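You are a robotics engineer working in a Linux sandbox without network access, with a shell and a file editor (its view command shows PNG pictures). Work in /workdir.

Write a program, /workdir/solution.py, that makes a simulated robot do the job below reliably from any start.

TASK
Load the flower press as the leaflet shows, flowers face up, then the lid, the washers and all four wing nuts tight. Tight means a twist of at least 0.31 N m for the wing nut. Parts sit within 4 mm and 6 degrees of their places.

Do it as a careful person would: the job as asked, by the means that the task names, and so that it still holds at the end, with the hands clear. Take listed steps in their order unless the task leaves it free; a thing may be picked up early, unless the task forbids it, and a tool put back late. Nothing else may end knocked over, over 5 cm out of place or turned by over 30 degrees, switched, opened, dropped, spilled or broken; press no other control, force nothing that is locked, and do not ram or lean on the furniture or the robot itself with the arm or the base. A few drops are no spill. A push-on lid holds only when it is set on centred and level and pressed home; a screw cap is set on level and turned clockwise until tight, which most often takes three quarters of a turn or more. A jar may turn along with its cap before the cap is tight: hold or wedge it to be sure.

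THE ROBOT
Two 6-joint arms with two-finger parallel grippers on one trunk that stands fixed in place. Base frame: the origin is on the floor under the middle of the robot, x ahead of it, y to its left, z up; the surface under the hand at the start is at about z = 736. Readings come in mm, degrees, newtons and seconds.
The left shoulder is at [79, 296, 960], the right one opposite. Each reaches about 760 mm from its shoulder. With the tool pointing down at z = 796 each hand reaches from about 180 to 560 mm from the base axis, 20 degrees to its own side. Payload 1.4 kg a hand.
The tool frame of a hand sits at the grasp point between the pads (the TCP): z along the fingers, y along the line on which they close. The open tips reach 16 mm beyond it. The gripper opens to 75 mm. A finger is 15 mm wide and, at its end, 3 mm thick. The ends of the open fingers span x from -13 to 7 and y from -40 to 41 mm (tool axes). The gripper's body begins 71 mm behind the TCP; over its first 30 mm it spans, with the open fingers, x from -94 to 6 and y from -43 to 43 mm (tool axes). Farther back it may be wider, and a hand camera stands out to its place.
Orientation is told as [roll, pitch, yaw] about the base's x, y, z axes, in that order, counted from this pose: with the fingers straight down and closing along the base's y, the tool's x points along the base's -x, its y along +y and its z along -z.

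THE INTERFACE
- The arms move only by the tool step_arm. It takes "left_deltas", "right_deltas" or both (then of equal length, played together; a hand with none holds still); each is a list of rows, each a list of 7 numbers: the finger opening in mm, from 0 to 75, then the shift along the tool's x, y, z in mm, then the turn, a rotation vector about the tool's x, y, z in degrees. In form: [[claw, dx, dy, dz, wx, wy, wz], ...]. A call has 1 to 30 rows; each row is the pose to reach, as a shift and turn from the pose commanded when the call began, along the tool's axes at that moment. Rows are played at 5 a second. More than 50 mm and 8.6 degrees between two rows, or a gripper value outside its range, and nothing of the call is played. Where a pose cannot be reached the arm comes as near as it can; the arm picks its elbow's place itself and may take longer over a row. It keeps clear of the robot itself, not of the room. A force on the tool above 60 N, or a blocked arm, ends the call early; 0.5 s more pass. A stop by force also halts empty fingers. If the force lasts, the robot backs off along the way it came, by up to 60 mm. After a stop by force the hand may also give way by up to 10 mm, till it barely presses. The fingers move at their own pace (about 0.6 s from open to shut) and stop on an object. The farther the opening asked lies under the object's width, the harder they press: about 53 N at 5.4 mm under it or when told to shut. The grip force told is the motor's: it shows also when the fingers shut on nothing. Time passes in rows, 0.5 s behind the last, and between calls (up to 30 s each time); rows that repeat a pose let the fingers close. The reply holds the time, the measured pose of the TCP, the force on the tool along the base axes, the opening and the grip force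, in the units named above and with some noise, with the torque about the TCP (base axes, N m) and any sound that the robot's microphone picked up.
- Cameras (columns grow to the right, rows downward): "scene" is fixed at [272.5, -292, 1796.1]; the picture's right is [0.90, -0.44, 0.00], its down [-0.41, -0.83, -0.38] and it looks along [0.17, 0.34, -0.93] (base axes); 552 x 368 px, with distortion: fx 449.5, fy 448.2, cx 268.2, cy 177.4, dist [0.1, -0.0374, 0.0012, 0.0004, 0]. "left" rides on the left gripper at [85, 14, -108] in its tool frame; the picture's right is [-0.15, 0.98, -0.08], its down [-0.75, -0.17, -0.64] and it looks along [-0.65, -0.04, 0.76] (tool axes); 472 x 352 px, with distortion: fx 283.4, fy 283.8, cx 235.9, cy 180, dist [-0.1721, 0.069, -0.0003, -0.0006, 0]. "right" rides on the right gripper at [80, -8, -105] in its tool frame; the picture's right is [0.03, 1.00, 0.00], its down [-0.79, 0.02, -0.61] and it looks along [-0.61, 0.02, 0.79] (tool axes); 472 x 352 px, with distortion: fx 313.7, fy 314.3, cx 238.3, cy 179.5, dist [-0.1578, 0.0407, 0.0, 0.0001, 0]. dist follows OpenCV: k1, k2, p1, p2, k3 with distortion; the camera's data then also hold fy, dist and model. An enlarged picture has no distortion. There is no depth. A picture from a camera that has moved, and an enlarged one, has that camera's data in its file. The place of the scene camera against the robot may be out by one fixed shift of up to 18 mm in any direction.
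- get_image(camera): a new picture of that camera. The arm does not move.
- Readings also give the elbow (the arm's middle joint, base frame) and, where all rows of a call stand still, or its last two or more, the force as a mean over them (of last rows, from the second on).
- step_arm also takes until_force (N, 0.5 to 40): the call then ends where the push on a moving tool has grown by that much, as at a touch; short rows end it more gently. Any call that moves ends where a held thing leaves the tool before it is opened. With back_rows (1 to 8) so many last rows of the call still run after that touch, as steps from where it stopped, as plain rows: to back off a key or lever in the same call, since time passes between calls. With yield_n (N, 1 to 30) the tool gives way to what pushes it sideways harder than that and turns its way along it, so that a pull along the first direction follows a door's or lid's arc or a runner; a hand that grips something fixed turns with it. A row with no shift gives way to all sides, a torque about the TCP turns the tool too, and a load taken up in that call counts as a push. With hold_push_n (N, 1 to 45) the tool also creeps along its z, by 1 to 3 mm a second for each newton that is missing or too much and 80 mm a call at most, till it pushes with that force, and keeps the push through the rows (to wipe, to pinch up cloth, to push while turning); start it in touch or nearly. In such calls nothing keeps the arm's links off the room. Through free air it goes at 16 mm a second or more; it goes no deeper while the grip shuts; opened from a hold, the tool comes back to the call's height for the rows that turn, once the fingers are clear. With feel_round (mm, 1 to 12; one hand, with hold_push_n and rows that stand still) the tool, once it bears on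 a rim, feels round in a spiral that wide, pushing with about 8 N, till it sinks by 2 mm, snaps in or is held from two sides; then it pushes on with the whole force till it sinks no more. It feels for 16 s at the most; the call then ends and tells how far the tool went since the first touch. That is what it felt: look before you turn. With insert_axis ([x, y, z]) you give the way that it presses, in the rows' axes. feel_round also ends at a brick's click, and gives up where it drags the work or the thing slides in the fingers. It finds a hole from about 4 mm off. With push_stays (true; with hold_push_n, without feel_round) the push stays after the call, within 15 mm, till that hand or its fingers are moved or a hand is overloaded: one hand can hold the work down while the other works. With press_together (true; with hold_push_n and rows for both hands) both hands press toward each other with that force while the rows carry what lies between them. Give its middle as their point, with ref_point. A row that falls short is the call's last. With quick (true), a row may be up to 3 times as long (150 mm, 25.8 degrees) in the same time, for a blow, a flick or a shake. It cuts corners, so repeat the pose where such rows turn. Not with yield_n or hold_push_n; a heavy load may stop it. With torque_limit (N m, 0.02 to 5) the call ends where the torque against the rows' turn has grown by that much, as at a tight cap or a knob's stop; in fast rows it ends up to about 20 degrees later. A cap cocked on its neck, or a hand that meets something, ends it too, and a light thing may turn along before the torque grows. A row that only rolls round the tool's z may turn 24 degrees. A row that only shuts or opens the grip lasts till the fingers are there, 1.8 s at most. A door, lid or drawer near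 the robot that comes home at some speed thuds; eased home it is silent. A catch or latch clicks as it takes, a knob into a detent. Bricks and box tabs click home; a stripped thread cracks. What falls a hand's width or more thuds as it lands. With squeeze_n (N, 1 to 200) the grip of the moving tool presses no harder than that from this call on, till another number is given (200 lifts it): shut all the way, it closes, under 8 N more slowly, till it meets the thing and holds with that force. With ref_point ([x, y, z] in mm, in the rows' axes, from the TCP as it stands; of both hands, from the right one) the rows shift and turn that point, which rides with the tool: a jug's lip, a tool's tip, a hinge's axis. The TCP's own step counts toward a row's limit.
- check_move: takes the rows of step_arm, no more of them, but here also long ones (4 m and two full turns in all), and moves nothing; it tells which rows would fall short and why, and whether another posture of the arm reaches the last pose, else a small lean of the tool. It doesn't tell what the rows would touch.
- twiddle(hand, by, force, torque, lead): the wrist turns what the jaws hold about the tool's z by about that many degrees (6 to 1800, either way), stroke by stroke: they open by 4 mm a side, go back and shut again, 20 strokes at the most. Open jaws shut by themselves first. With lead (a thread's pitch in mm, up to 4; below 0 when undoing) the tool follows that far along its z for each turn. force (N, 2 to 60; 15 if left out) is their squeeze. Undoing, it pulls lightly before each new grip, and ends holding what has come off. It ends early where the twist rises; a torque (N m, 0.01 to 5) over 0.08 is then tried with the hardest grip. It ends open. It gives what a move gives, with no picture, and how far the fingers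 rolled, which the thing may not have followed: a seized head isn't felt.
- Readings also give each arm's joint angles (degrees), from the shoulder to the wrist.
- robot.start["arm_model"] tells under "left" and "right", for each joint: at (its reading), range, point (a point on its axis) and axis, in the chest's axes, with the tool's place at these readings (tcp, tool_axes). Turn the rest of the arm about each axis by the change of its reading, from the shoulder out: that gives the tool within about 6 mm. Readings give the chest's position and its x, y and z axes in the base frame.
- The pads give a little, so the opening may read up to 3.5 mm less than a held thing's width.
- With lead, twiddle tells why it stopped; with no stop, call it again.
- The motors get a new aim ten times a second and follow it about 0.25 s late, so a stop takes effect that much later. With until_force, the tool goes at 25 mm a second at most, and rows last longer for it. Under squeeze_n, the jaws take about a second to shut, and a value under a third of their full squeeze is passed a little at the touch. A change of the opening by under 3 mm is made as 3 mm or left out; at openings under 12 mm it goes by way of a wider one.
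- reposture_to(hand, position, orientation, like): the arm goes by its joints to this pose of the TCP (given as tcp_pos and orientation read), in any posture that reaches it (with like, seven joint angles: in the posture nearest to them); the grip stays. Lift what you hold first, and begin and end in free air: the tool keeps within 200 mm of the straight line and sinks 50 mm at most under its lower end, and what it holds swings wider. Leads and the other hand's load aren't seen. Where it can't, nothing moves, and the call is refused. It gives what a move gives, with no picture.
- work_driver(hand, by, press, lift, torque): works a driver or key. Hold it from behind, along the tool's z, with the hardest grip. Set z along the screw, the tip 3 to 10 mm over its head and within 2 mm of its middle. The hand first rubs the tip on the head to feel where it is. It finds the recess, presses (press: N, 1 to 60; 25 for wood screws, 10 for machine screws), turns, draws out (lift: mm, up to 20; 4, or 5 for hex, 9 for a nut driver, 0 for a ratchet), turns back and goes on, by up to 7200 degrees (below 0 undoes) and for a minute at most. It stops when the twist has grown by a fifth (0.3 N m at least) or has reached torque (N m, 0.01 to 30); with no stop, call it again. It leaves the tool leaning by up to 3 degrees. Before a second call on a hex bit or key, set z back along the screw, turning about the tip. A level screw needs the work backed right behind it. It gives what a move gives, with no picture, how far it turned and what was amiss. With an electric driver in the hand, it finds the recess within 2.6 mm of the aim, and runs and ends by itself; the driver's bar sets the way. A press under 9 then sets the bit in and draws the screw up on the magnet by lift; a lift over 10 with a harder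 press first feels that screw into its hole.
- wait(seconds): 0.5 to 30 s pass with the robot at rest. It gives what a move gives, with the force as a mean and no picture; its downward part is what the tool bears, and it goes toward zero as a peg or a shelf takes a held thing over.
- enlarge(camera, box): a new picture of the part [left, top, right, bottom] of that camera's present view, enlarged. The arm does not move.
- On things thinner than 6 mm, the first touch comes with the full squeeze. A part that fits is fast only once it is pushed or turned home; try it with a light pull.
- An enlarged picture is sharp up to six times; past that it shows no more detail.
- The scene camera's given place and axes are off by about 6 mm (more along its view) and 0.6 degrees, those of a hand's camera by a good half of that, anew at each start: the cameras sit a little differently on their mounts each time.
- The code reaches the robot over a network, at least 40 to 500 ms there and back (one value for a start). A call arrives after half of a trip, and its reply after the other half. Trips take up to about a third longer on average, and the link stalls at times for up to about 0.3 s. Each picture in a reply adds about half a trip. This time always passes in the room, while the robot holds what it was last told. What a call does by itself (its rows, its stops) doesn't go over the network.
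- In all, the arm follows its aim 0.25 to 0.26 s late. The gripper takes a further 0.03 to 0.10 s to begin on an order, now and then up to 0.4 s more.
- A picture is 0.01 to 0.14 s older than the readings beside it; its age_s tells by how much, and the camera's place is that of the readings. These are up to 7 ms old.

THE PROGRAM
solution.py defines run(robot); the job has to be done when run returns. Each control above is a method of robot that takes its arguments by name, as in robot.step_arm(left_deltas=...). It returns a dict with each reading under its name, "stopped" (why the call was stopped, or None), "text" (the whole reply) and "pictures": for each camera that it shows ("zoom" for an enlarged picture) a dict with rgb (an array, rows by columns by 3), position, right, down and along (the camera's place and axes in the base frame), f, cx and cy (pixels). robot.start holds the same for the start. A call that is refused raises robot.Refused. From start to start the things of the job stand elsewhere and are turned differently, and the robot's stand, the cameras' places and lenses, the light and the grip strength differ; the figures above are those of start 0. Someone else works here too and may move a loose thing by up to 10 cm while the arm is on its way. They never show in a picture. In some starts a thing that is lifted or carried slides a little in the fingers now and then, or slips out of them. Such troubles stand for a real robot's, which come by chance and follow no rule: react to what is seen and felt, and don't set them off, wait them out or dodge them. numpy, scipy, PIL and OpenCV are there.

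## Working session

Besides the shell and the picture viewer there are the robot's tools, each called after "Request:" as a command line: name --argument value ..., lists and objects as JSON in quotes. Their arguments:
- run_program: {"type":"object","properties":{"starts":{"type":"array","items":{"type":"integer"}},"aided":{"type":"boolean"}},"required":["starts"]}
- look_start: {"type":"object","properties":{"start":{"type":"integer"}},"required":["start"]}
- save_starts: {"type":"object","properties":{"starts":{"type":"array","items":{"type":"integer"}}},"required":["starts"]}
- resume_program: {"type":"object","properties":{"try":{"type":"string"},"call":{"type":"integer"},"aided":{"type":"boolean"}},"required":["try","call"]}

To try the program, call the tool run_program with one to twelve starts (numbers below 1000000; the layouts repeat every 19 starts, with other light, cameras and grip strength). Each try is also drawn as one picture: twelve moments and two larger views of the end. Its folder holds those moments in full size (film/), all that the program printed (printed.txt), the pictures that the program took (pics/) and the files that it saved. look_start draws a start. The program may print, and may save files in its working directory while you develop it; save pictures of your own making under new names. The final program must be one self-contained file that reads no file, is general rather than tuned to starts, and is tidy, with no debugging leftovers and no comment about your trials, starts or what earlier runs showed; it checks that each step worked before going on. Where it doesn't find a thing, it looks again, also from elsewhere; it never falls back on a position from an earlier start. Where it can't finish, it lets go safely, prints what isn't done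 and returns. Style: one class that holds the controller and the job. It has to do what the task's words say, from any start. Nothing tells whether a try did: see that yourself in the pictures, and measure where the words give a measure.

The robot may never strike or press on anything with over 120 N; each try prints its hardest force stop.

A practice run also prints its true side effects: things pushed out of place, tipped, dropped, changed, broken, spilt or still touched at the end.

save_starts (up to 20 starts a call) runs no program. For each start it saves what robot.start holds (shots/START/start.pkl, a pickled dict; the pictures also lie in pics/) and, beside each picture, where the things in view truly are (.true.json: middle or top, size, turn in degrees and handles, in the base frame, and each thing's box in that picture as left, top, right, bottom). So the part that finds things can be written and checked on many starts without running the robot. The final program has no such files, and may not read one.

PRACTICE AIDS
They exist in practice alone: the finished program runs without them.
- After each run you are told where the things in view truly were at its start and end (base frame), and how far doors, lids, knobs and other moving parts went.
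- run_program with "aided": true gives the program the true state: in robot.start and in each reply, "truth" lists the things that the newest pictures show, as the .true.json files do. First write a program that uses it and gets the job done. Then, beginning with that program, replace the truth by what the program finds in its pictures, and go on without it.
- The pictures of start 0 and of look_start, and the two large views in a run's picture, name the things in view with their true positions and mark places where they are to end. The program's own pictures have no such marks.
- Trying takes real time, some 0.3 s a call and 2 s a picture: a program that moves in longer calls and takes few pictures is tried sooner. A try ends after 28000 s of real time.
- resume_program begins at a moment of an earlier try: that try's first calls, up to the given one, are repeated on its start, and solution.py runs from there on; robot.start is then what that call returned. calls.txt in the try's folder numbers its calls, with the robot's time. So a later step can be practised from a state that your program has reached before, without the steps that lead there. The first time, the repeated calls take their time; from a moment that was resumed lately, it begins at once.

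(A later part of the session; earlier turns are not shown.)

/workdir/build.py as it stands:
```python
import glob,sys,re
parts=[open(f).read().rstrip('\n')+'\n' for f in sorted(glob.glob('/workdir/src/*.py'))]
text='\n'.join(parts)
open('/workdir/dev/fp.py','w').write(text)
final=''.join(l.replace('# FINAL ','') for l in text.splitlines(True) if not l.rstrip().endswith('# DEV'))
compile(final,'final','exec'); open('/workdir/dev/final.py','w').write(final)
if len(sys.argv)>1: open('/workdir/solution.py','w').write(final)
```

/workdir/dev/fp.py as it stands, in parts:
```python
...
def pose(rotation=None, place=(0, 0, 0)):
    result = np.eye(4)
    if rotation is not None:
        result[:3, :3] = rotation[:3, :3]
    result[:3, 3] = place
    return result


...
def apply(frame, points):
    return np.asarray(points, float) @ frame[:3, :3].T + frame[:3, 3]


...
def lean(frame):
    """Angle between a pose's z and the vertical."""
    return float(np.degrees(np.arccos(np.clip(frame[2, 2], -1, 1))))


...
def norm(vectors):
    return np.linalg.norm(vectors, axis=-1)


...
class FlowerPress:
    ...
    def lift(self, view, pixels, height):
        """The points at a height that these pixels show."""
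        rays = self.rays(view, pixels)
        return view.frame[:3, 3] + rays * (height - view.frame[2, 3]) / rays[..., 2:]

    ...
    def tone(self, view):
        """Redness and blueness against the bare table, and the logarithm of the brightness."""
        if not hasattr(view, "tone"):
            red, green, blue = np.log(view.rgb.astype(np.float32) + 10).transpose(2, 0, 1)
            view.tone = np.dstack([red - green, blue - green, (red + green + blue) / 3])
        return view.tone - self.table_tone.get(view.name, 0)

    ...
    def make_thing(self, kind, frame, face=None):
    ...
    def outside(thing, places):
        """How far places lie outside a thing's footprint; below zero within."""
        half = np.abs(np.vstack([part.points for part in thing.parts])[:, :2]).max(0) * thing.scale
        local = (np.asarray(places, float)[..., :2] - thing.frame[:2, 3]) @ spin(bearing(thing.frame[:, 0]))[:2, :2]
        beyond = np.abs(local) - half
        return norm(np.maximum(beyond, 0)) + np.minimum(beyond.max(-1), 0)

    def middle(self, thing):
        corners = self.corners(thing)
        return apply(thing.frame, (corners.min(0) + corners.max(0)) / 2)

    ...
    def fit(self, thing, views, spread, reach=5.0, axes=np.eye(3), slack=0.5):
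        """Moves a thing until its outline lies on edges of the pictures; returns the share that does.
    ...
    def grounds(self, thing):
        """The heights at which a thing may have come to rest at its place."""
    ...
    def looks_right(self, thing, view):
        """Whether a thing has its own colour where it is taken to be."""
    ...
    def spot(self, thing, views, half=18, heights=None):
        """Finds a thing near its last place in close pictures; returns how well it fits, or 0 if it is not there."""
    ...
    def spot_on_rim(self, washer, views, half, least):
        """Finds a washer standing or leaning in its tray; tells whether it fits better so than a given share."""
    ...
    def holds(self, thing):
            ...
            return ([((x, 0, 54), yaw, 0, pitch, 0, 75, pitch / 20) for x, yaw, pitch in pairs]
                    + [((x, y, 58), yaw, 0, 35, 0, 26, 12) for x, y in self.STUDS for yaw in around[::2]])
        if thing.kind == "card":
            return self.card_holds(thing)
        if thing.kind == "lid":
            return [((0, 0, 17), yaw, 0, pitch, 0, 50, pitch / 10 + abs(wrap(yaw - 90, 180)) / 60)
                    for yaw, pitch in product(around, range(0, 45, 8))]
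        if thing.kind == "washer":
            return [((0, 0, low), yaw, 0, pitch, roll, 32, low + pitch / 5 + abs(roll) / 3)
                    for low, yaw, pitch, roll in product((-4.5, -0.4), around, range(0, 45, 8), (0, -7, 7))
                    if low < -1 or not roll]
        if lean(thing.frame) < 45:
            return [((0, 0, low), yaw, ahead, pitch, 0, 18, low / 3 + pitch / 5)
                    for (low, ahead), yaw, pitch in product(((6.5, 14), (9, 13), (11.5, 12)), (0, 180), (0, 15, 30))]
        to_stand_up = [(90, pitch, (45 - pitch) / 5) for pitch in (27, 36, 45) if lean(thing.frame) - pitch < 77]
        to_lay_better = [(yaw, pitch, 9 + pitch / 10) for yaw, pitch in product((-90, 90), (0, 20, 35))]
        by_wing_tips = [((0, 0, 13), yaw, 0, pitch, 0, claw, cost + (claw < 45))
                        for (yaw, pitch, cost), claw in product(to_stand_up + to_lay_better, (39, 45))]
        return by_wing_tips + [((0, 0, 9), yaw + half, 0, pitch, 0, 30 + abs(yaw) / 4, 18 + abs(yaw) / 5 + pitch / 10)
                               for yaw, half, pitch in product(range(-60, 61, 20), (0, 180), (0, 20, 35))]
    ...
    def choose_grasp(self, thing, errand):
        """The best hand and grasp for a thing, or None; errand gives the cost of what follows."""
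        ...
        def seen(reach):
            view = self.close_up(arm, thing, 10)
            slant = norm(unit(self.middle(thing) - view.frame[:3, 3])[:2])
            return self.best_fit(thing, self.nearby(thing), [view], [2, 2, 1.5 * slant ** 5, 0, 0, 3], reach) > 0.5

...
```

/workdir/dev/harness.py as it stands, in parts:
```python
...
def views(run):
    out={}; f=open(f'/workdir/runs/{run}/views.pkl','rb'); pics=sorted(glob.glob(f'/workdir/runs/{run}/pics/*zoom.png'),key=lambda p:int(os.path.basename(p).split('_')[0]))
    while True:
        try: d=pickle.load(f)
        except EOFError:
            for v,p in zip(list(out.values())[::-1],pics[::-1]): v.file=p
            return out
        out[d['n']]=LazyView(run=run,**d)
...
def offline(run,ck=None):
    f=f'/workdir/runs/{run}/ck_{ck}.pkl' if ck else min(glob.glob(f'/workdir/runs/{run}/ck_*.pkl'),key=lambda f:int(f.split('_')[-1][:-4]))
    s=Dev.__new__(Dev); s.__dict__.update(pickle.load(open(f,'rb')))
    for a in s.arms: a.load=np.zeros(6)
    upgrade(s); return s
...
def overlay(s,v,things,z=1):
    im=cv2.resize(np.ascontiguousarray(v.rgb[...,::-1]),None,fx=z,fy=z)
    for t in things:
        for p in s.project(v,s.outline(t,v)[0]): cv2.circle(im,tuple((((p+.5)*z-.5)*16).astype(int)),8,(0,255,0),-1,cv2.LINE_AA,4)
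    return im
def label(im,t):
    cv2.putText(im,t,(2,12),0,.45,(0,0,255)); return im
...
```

View /workdir/tmp/s.png

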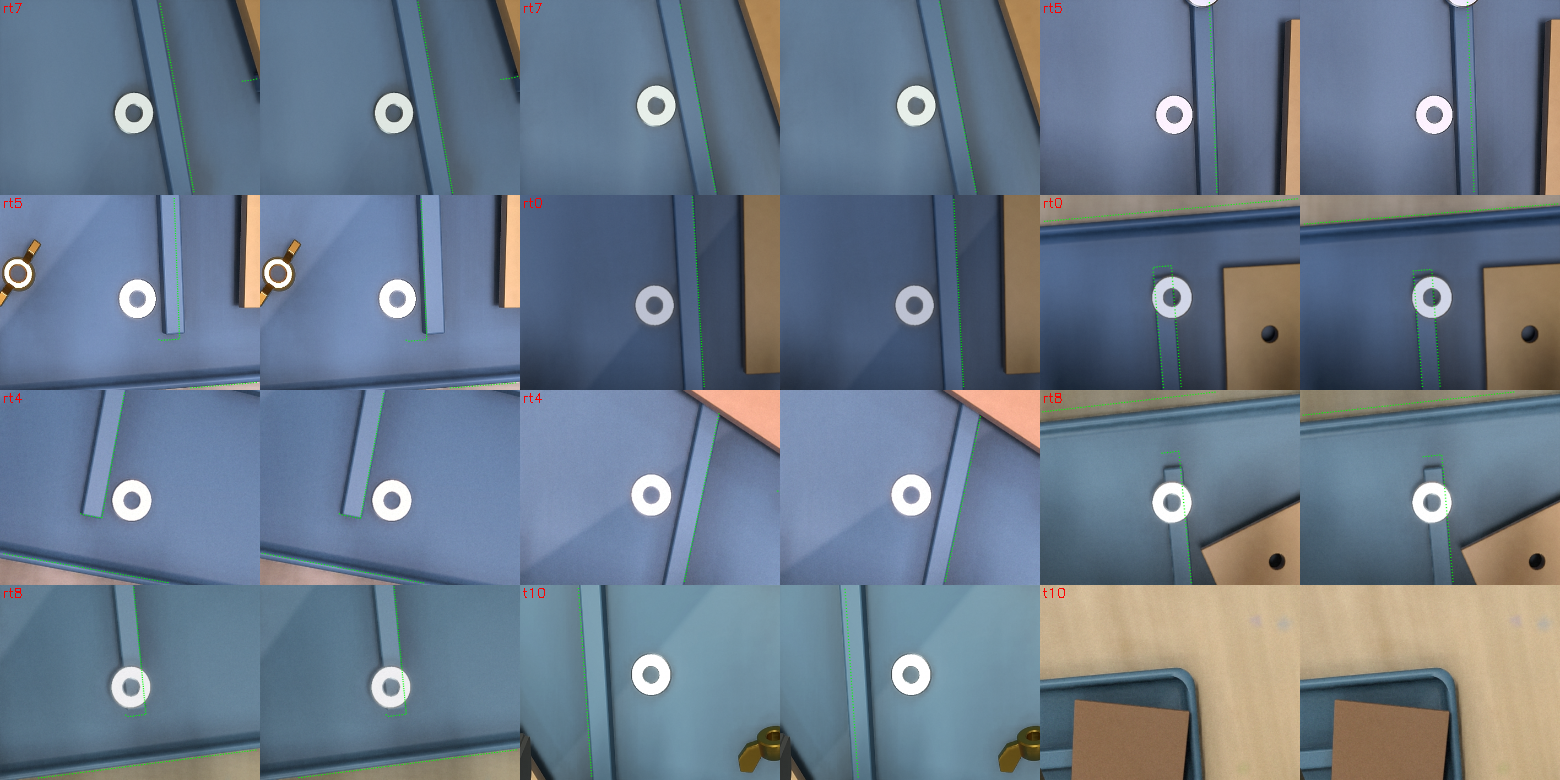

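```bash
cd /workdir && python3 - <<'E'
import sys; sys.path.insert(0,'/workdir/dev'); from ed import *
sub('60','''            return [((0, 0, low), yaw, 0, pitch, roll, 32, low + pitch / 5 + abs(roll) / 3)
                    for low, yaw, pitch, roll in product((-4.5, -0.4), around, range(0, 45, 8), (0, -7, 7))
                    if low < -1 or not roll]
''','''            centred = [((0, 0, low), yaw, 0, pitch, roll, 32, low + pitch / 5 + abs(roll) / 3)
                       for low, yaw, pitch, roll in product((-4.5, -0.4), around, range(0, 45, 8), (0, -7, 7))
                       if low < -1 or not roll]
            beside_a_ridge = [((0, 0, -0.4), yaw, ahead, pitch, 0, 27, 10 + 3 * abs(ahead) + abs(pitch) / 5)
                              for yaw, ahead, pitch in product(range(0, 360, 8), (2, 3.5, -2.5), (0, 14, -14, -26))]
            return centred + beside_a_ridge
''')
E
python3 build.py; cat > tmp/w5.py <<'E'
import sys; sys.path.insert(0,'/workdir/dev')
from harness import *
import io,contextlib
for run,ck in (('050_start7',174),('050_start5',181),('050_start0',217),('050_start4',230),('050_start8',197),('050_start10',213)):
    s=offline(run,ck); T=s.parts_tray; s.things=[t for t in s.things if t.kind not in('washer','lid')]
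    out=[]; t=time.time()
    for side,y in product((-1,1),(-85,-30,80)):
        w=s.make_thing('washer',pose(None,apply(T.frame,[-11+side*13,y,3.5])))
        with contextlib.redirect_stdout(io.StringIO()): g=s.choose_grasp(w,lambda *_:0)
        out.append(g and (g.arm.name[0],*g.hold[1:4]))
    print(run,out,'%.1f'%(time.time()-t))
E
python3 tmp/w5.py; cat > tmp/w6.py <<'E'
import sys; sys.path.insert(0,'/workdir/dev')
from harness import *
ims=[]
for run,ck,end in (('050_start5',181,761),('050_start10',213,663)):
    s=offline(run,ck); V=views(run); ks=[k for k in V if k>ck]; seen=[]
    s.things=[t for t in s.things if t.kind!='washer']
    for a,b in zip(ks,ks[1:]):
        vs=[V[a],V[b]]
        if not all(v.f>900 and v.frame[2,3]>960 and v.opening>70 for v in vs): continue
        ps=[s.lift(v,np.array(v.rgb.shape[1::-1])/2,s.table+12) for v in vs]
        if norm(ps[0]-ps[1])>10 or s.outside(s.parts_tray,ps[0])>25 or vs[0].frame[2,3]<vs[1].frame[2,3]-40: continue
        w=s.make_thing('washer',pose(None,ps[0])); H=s.grounds(w); flat=s.spot(w,vs,25,H) or s.spot(w,vs[::-1],25,H)
        if flat<.72 and s.spot_on_rim(w,vs,25,flat+.1):
            sup=[s.fit(w,[v],[.3,.3,0,0,0,0],2) for v in vs]
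            w.rests=s.ON_RIM; col=[]
            for v in vs: s.looks_right(w,v); col.append((round(float(s.dbg),2),round(float(np.median(s.tone(v)[...,1])),2)))
            print(run,a,s.middle(w).round(),'%.0f'%lean(w.frame),'out %.0f'%s.outside(s.parts_tray,s.middle(w)),'%.2f'%flat,np.array(sup),col)
            if all(norm(p-s.middle(w))>12 for p in seen):
                seen.append(s.middle(w)); ims+=[label(cv2.resize(overlay(s,v,[w]),(260,195)),str(a)) for v in vs]
while len(ims)%6: ims.append(ims[0]*0)
cv2.imwrite('/workdir/tmp/s.png',np.vstack([np.hstack(ims[i:i+6]) for i in range(0,len(ims),6)]))
E
python3 tmp/w6.py
```

```text
050_start7 [None, None, None, ('r', 15, 0, 16), ('r', 15, 0, 16), ('r', 15, 0, 16)] 6.9
050_start5 [None, None, None, ('r', 0, 0, 16), ('r', 8, 2, 14), None] 7.7
050_start0 [None, None, None, ('r', 0, 0, 24), ('r', 0, 0, 24), ('r', 0, 0, 24)] 7.2
050_start4 [None, None, None, ('r', 0, 0, 8), ('r', 0, 0, 8), ('r', 0, 0, 8)] 7.1
050_start8 [None, None, None, ('r', 0, 2, 14), ('r', 8, 2, 14), ('r', 8, 2, 14)] 8.5
050_start10 [None, None, None, ('r', 8, 2, 14), ('r', 8, 2, 14), ('r', 16, 2, 14)] 8.8
050_start5 572 [ 632. -102.  755.] 100 out -48 0.00 [0.55 0.36] [(0.23, 0.25), (-0.37, 0.28)]
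050_start5 576 [ 608. -115.  755.] 76 out -56 0.00 [0.91 0.33] [(-0.14, 0.25), (-0.26, 0.28)]
050_start5 647 [ 609. -116.  756.] 76 out -58 0.00 [0.87 0.38] [(-0.19, 0.25), (-0.18, 0.28)]
050_start10 469 [ 573. -314.  756.] 63 out -33 0.00 [0.33 0.81] [(0.35, 0.36), (0.16, 0.37)]
```

View /workdir/tmp/s.png

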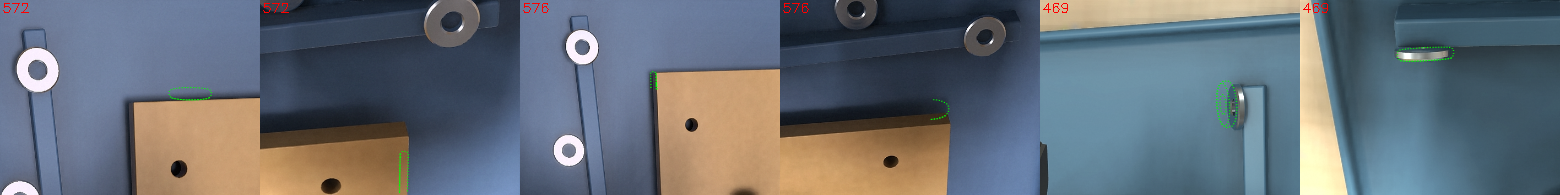

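```bash
cd /workdir && sed -n '/CK dropped/,$p' runs/050_start7/log.txt | grep -E '^grasp|seized|held|^draw|HELD' | grep -v None | cut -c1-110 | head -44; for r in 0 4 8 10 5; do echo == $r; sed -n '/CK dropped/,$p' runs/050_start$r/log.txt | grep -E 'seized|held' | cut -c1-80 | head -8; done
```

```text
grasp washer [ 486.39 -154.95  740.18] ('right', [(0, 0, -0.4), 285, 0, 0, 0], 32, '4.4')
grasp washer [ 483.98 -168.63  740.18] ('right', [(0, 0, -0.4), 0, 0, 0, 0], 32, '4.4')
grasp washer [ 486.39 -182.31  740.18] ('right', [(0, 0, -0.4), 0, 0, 0, 0], 32, '4.4')
grasp washer [ 493.34 -194.34  740.18] ('right', [(0, 0, -0.4), 45, 0, 0, 0], 32, '4.4')
grasp washer [ 503.98 -203.27  740.18] ('right', [(0, 0, -0.4), 60, 0, 0, 0], 32, '4.4')
grasp washer [ 517.03 -208.02  740.18] ('right', [(0, 0, -0.4), 105, 0, 0, 0], 32, '4.4')
draw 17.9 [-40.   0.   0.] (119.99999999999999, 180.0)
grasp washer [ 504.01 -168.22  740.15] ('right', [(0, 0, -0.4), 75, 0, 0, 0], 32, '4.4')
grasp washer [ 526.27 -183.65  740.17] ('right', [(0, 0, -0.4), 15, 0, 32, 0], 32, '11.7')
grasp washer [ 502.57 -197.33  740.17] ('right', [(0, 0, -0.4), 60, 0, 0, 0], 32, '4.4')
grasp washer [ 495.63 -209.36  740.17] ('right', [(0, 0, -0.4), 0, 0, 0, 0], 32, '4.4')
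grasp washer [ 493.22 -223.04  740.17] ('right', [(0, 0, -0.4), 0, 0, 0, 0], 32, '4.4')
grasp washer [ 495.63 -236.72  740.17] ('right', [(0, 0, -0.4), 0, 0, 0, 0], 32, '4.4')
grasp washer [ 502.57 -248.75  740.17] ('right', [(0, 0, -0.4), 30, 0, 0, 0], 32, '4.4')
grasp washer [ 513.22 -257.68  740.17] ('right', [(0, 0, -0.4), 60, 0, 0, 0], 32, '4.4')
grasp washer [ 526.27 -262.44  740.17] ('right', [(0, 0, -0.4), 75, 0, 0, 0], 32, '4.4')
grasp washer [ 540.16 -262.44  740.17] ('right', [(0, 0, -0.4), 0, 0, 16, 0], 32, '8.0')
draw 16.9 [-40.   0.   0.] (90.0, 180.0)
grasp washer [ 514.6  -225.21  740.11] ('right', [(0, 0, -0.4), 75, 0, 0, 0], 32, '4.5')
  seized 17.1 [ 0.39  0.03  0.31  0.23 -0.21  0.02]
   held 0.93 1 [ 0.38 -0.14 -0.57  0.3   0.15  0.02] 17.1
HELD [ 513.74 -224.22  754.54] 0.5516300642935521 291
grasp washer [ 541.13 -240.31  740.11] ('right', [(0, 0, -0.4), 15, 0, 16, 0], 32, '8.5')
grasp washer [ 528.08 -245.06  740.11] ('right', [(0, 0, -0.4), 90, 0, 0, 0], 32, '4.5')
grasp washer [ 517.43 -253.99  740.11] ('right', [(0, 0, -0.4), 60, 0, 0, 0], 32, '4.5')
grasp washer [ 510.49 -266.02  740.11] ('right', [(0, 0, -0.4), 45, 0, 0, 0], 32, '4.5')
grasp washer [ 508.08 -279.7   740.11] ('right', [(0, 0, -0.4), 30, 0, 0, 0], 32, '4.5')
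grasp washer [ 510.49 -293.38  740.11] ('right', [(0, 0, -0.4), 45, 0, 0, 0], 32, '4.5')
grasp washer [ 517.43 -305.41  740.11] ('right', [(0, 0, -0.4), 60, 0, 0, 0], 32, '4.5')
grasp washer [ 528.08 -314.34  740.11] ('right', [(0, 0, -0.4), 75, 0, 0, 0], 32, '4.5')
grasp washer [ 541.13 -319.09  740.11] ('right', [(0, 0, -0.4), 90, 0, 0, 0], 32, '4.5')
grasp washer [ 555.02 -319.09  740.11] ('right', [(0, 0, -0.4), 255, 0, 0, 0], 32, '5.1')
draw 18.4 [-40.   0.   0.] (-90.00000000000001, 180.0)
grasp washer [ 531.12 -278.75  740.1 ] ('right', [(0, 0, -0.4), 75, 0, 0, 0], 32, '4.5')
grasp washer [ 504.24 -169.33  740.16] ('right', [(0, 0, -0.4), 90, 0, 0, 0], 32, '4.4')
grasp washer [ 448.88 -166.43  740.14] ('right', [(0, 0, -0.4), 285, 0, 0, 0], 32, '4.5')
grasp washer [ 451.29 -180.11  740.14] ('right', [(0, 0, -0.4), 0, 0, 0, 0], 32, '4.5')
grasp washer [ 458.24 -192.15  740.14] ('right', [(0, 0, -0.4), 0, 0, 0, 0], 32, '4.5')
grasp washer [ 468.88 -201.07  740.14] ('right', [(0, 0, -0.4), 0, 0, 0, 0], 32, '4.5')
grasp washer [ 481.93 -205.83  740.14] ('right', [(0, 0, -0.4), 0, 0, 0, 0], 32, '4.5')
grasp washer [ 495.82 -205.83  740.14] ('right', [(0, 0, -0.4), 30, 0, 0, 0], 32, '4.5')
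grasp washer [ 508.88 -201.07  740.14] ('right', [(0, 0, -0.4), 105, 0, 0, 0], 32, '4.5')
grasp washer [ 519.52 -192.15  740.14] ('right', [(0, 0, -0.4), 15, 0, 0, 0], 32, '5.4')
draw 12.5 [-40.   0.   0.] (-59.99999999999999, 180.0)
== 0
  seized 15.7 [-0.24 -0.39  0.64 -0.06 -0.01  0.17]
   held 0.93 1 [ 0.43 -0.04 -0.77  0.62 -0.43 -0.16] 15.7
  seized 16.2 [ 0.6   0.21  1.01 -0.2  -0.06  0.12]
   held 0.87 1 [ 0.31 -0.07 -0.66  0.36 -0.63 -0.23] 16.2
  seized 16.5 [-0.08 -1.07  0.97  0.23 -0.3   0.29]
   held 0.90 1 [ 0.6  -0.15 -1.    0.72 -0.14 -0.03] 16.5
== 4
  seized 16.2 [ 0.02 -0.36  1.18  0.02 -0.32 -0.37]
   held 0.94 1 [ 0.49 -0.07 -0.75  0.32 -0.55 -0.04] 16.2
  seized 16.2 [ 0.67 -0.25  0.7   0.02  0.38 -0.08]
   held 0.91 1 [ 0.31  0.05 -0.58 -1.11 -0.51 -0.25] 16.2
== 8
  seized 15.7 [ 0.57 -1.01  0.61  0.74  0.08 -0.08]
   held 0.92 1 [ 1.33  0.02 -1.92  0.16 -0.38 -0.02] 15.7
  seized 16.4 [-0.2  -0.12  0.37 -0.61 -0.24  0.1 ]
   held 0.93 1 [ 0.81  0.   -1.31 -0.32 -0.41 -0.02] 16.4
  seized 16.8 [-0.03 -0.66  1.36  0.05 -0.35 -0.04]
   held 0.93 1 [ 0.13 -0.02 -0.14  0.33  0.27  0.2 ] 16.8
== 10
  seized 15.6 [-5.16 -1.64  0.43 -0.05  0.1  -0.  ]
   held 0.89 1 [ 0.15  0.05 -0.25 -0.16 -0.49  0.03] 15.6
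  seized 15.6 [ 1.42  0.04  0.41 -0.55 -0.27  0.29]
   held 0.90 1 [ 0.17 -0.01 -0.25 -0.14 -0.45 -0.01] 15.6
== 5
  seized 16.0 [-0.08 -0.53  0.37 -0.27 -0.05  0.08]
   held 0.94 1 [ 0.27 -0.02 -0.51 -0.28 -0.51 -0.05] 16.0
  seized 15.2 [ 2.38 -0.19 -0.18  0.06  0.1  -0.34]
   held 0.94 1 [ 0.02  0.01 -0.06 -0.05 -0.15  0.06] 15.2
  seized 0.4 [-0.37 -0.09  0.49  0.62 -0.02  0.67]
  seized 0.0 [-1.33 -0.97 -0.53  0.15  0.31 -1.68]
  seized 0.0 [ 0.19 -1.43  0.51 -0.08 -0.07 -0.93]
  seized 0.0 [-0.15 -0.64  0.3   0.08  0.56 -0.76]
```

```bash
cd /workdir && cp solution.py tmp/dev_050.py && cp solution_040.py solution.py && ls && diff -r src_040 src | head -300
```

```text
build.py
cache
dev
old_cache
pics
runs
shots
solution.py
solution_039.py
solution_040.py
src
src_029
src_033
src_034
src_036
src_038
src_039
src_040
start0
tmp
diff -r src_040/35_shapes.py src/35_shapes.py
8a9
>     ON_RIM = [(40, 0), (56, 0), (72, 0), (89, 0)]
diff -r src_040/55_find.py src/55_find.py
48,50c48
<             peaks = np.argwhere((mass == cv2.dilate(mass, disc(9))) & (mass > 0.015))
<             places = self.lift(top, peaks[np.argsort(-mass[tuple(peaks.T)]), ::-1], self.table + 8)
<             return [self.make_thing(kind, pose(None, place - 8 * UP)) for place in places if place[0] < 655][:16]
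---
>             return [nut for nut in self.at_peaks(kind, top, mass - 0.015) if nut.frame[0, 3] < 655][:16]
62a61,73
>     def specks(self, views):
>         """Washers wherever a speck in their tray is less blue; from above, that is all of one that is on its rim."""
>         top = self.overhead(views, self.parts_tray.frame[:3, 3] + 12 * UP, 190, 1.5)
>         blue = blur(top.tone[..., 1] - top.tone[..., 0], 0.7)
>         found = self.at_peaks("washer", top, blur(cv2.morphologyEx(blue, cv2.MORPH_BLACKHAT, disc(7)), 2) - 0.05)
>         return [washer for washer in found if self.outside(self.parts_tray, self.middle(washer)) < -8][:10]
> 
>     def at_peaks(self, kind, top, merit):
>         """Things of a kind where a map of an overhead picture has peaks above zero, the highest first."""
>         peaks = np.argwhere((merit == cv2.dilate(merit, disc(9))) & (merit > 0))
>         places = self.lift(top, peaks[np.argsort(-merit[tuple(peaks.T)]), ::-1], self.table + 8)
>         return [self.make_thing(kind, pose(None, place - 8 * UP)) for place in places]
> 
91c102
<         step = {"washer": 180, "nut": 12}.get(thing.kind, 4)
---
>         step = {"washer": 12 if thing.rests[0][0] else 180, "nut": 12}.get(thing.kind, 4)
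175a187,188
>         if thing.rests == self.ON_RIM:
>             return -0.2 < blue < np.median(self.tone(view)[..., 1]) - 0.06
187c200
<         tilt = {"lid": 1.5, "nut": 3.0}.get(thing.kind, 0.0)
---
>         tilt = {"lid": 1.5, "nut": 3.0}.get(thing.kind, 6.0 * (thing.rests == self.ON_RIM))
221a235,246
>     def spot_on_rim(self, washer, views, half, least):
>         """Finds a washer standing or leaning in its tray; tells whether it fits better so than a given share."""
>         found = [(least, washer.frame)]
>         for order in (1, -1):
>             washer.frame, washer.rests = found[0][1], self.ON_RIM
>             support = self.spot(washer, views[::order], half, [self.table + self.TRAY_FLOOR])
>             if lean(washer.frame) > 30 and self.outside(self.parts_tray, self.middle(washer)) < -5:
>                 found.append((support, washer.frame))
>         support, washer.frame = max(found, key=lambda pair: pair[0])
>         washer.rests = [(0, 0)]
>         return support > least
> 
249a275,276
>         if thing.kind == "washer" and support < 0.72 and self.outside(self.parts_tray, self.middle(thing)) < half:
>             thing.askew = self.spot_on_rim(thing, views, half, support + 0.1)
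279c306,307
<             for thing in self.guesses(kind, views) + on_top if self.lacks(kind) else []:
---
>             on_rim = self.specks(views) if kind == "washer" else []
>             for thing in self.guesses(kind, views) + on_rim + on_top if self.lacks(kind) else []:
diff -r src_040/60_hands.py src/60_hands.py
47,49c47,52
<             return [((0, 0, low), yaw, 0, pitch, roll, 32, low + pitch / 5 + abs(roll) / 3)
<                     for low, yaw, pitch, roll in product((-4.5, -0.4), around, range(0, 45, 8), (0, -7, 7))
<                     if low < -1 or not roll]
---
>             centred = [((0, 0, low), yaw, 0, pitch, roll, 32, low + pitch / 5 + abs(roll) / 3)
>                        for low, yaw, pitch, roll in product((-4.5, -0.4), around, range(0, 45, 8), (0, -7, 7))
>                        if low < -1 or not roll]
>             beside_a_ridge = [((0, 0, -0.4), yaw, ahead, pitch, 0, 27, 10 + 3 * abs(ahead) + abs(pitch) / 5)
>                               for yaw, ahead, pitch in product(range(0, 360, 8), (2, 3.5, -2.5), (0, 14, -14, -26))]
>             return centred + beside_a_ridge
226a230,253
>     def tip_over(self, washer):
>         """Strokes down across the top of a washer that stands or leans on its rim, so that it falls flat."""
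>         def room(way):
>             lane = self.middle(washer) + np.outer((5, 10, 15), way)
>             return min(self.distance(other, lane) for other in self.others(washer))
> 
>         def cost(choice):
>             strains = [self.strain(choice[0], shifted(choice[1], reach * way), 0, washer) for reach in (-12, 16)]
>             return sum(strains) - lean(choice[1]) / 10
> 
>         corners, normal = apply(washer.frame, self.corners(washer)), unit(washer.frame[:3, 2] * [1, 1, 0])
>         top, way = corners[corners[:, 2].argmax()], max((normal, -normal), key=room)
>         tools = [self.aimed(top, bearing(way) + yaw, pitch, point=(min(pitch, 6), 0, 16))
>                  for yaw, pitch in product((-90, 90), (0, 25))]
>         arm, tool = min(product(self.arms, tools), key=cost)
>         washer.tried.append("stroke")
>         stroke = [shifted(tool, reach * way + (height - len(washer.tried) % 4) * UP)
>                   for reach, height in ((-12, 20), (-12, 3), (-2, -2), (16, -5), (16, 20))]
>         print('tip', way, '%.0f %.1f' % (lean(washer.frame), cost((arm, tool))))  # DEV
>         if cost((arm, tool)) < self.BARRED and self.travel(arm, stroke[0], 0):
>             self.move(arm, *stroke[1:], step=4)
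>         if self.find_again(washer, 35) and not washer.askew:
>             washer.tried = []
> 
286a314,315
>             elif kind == "washer" and thing.askew:
>                 self.tip_over(thing)
```

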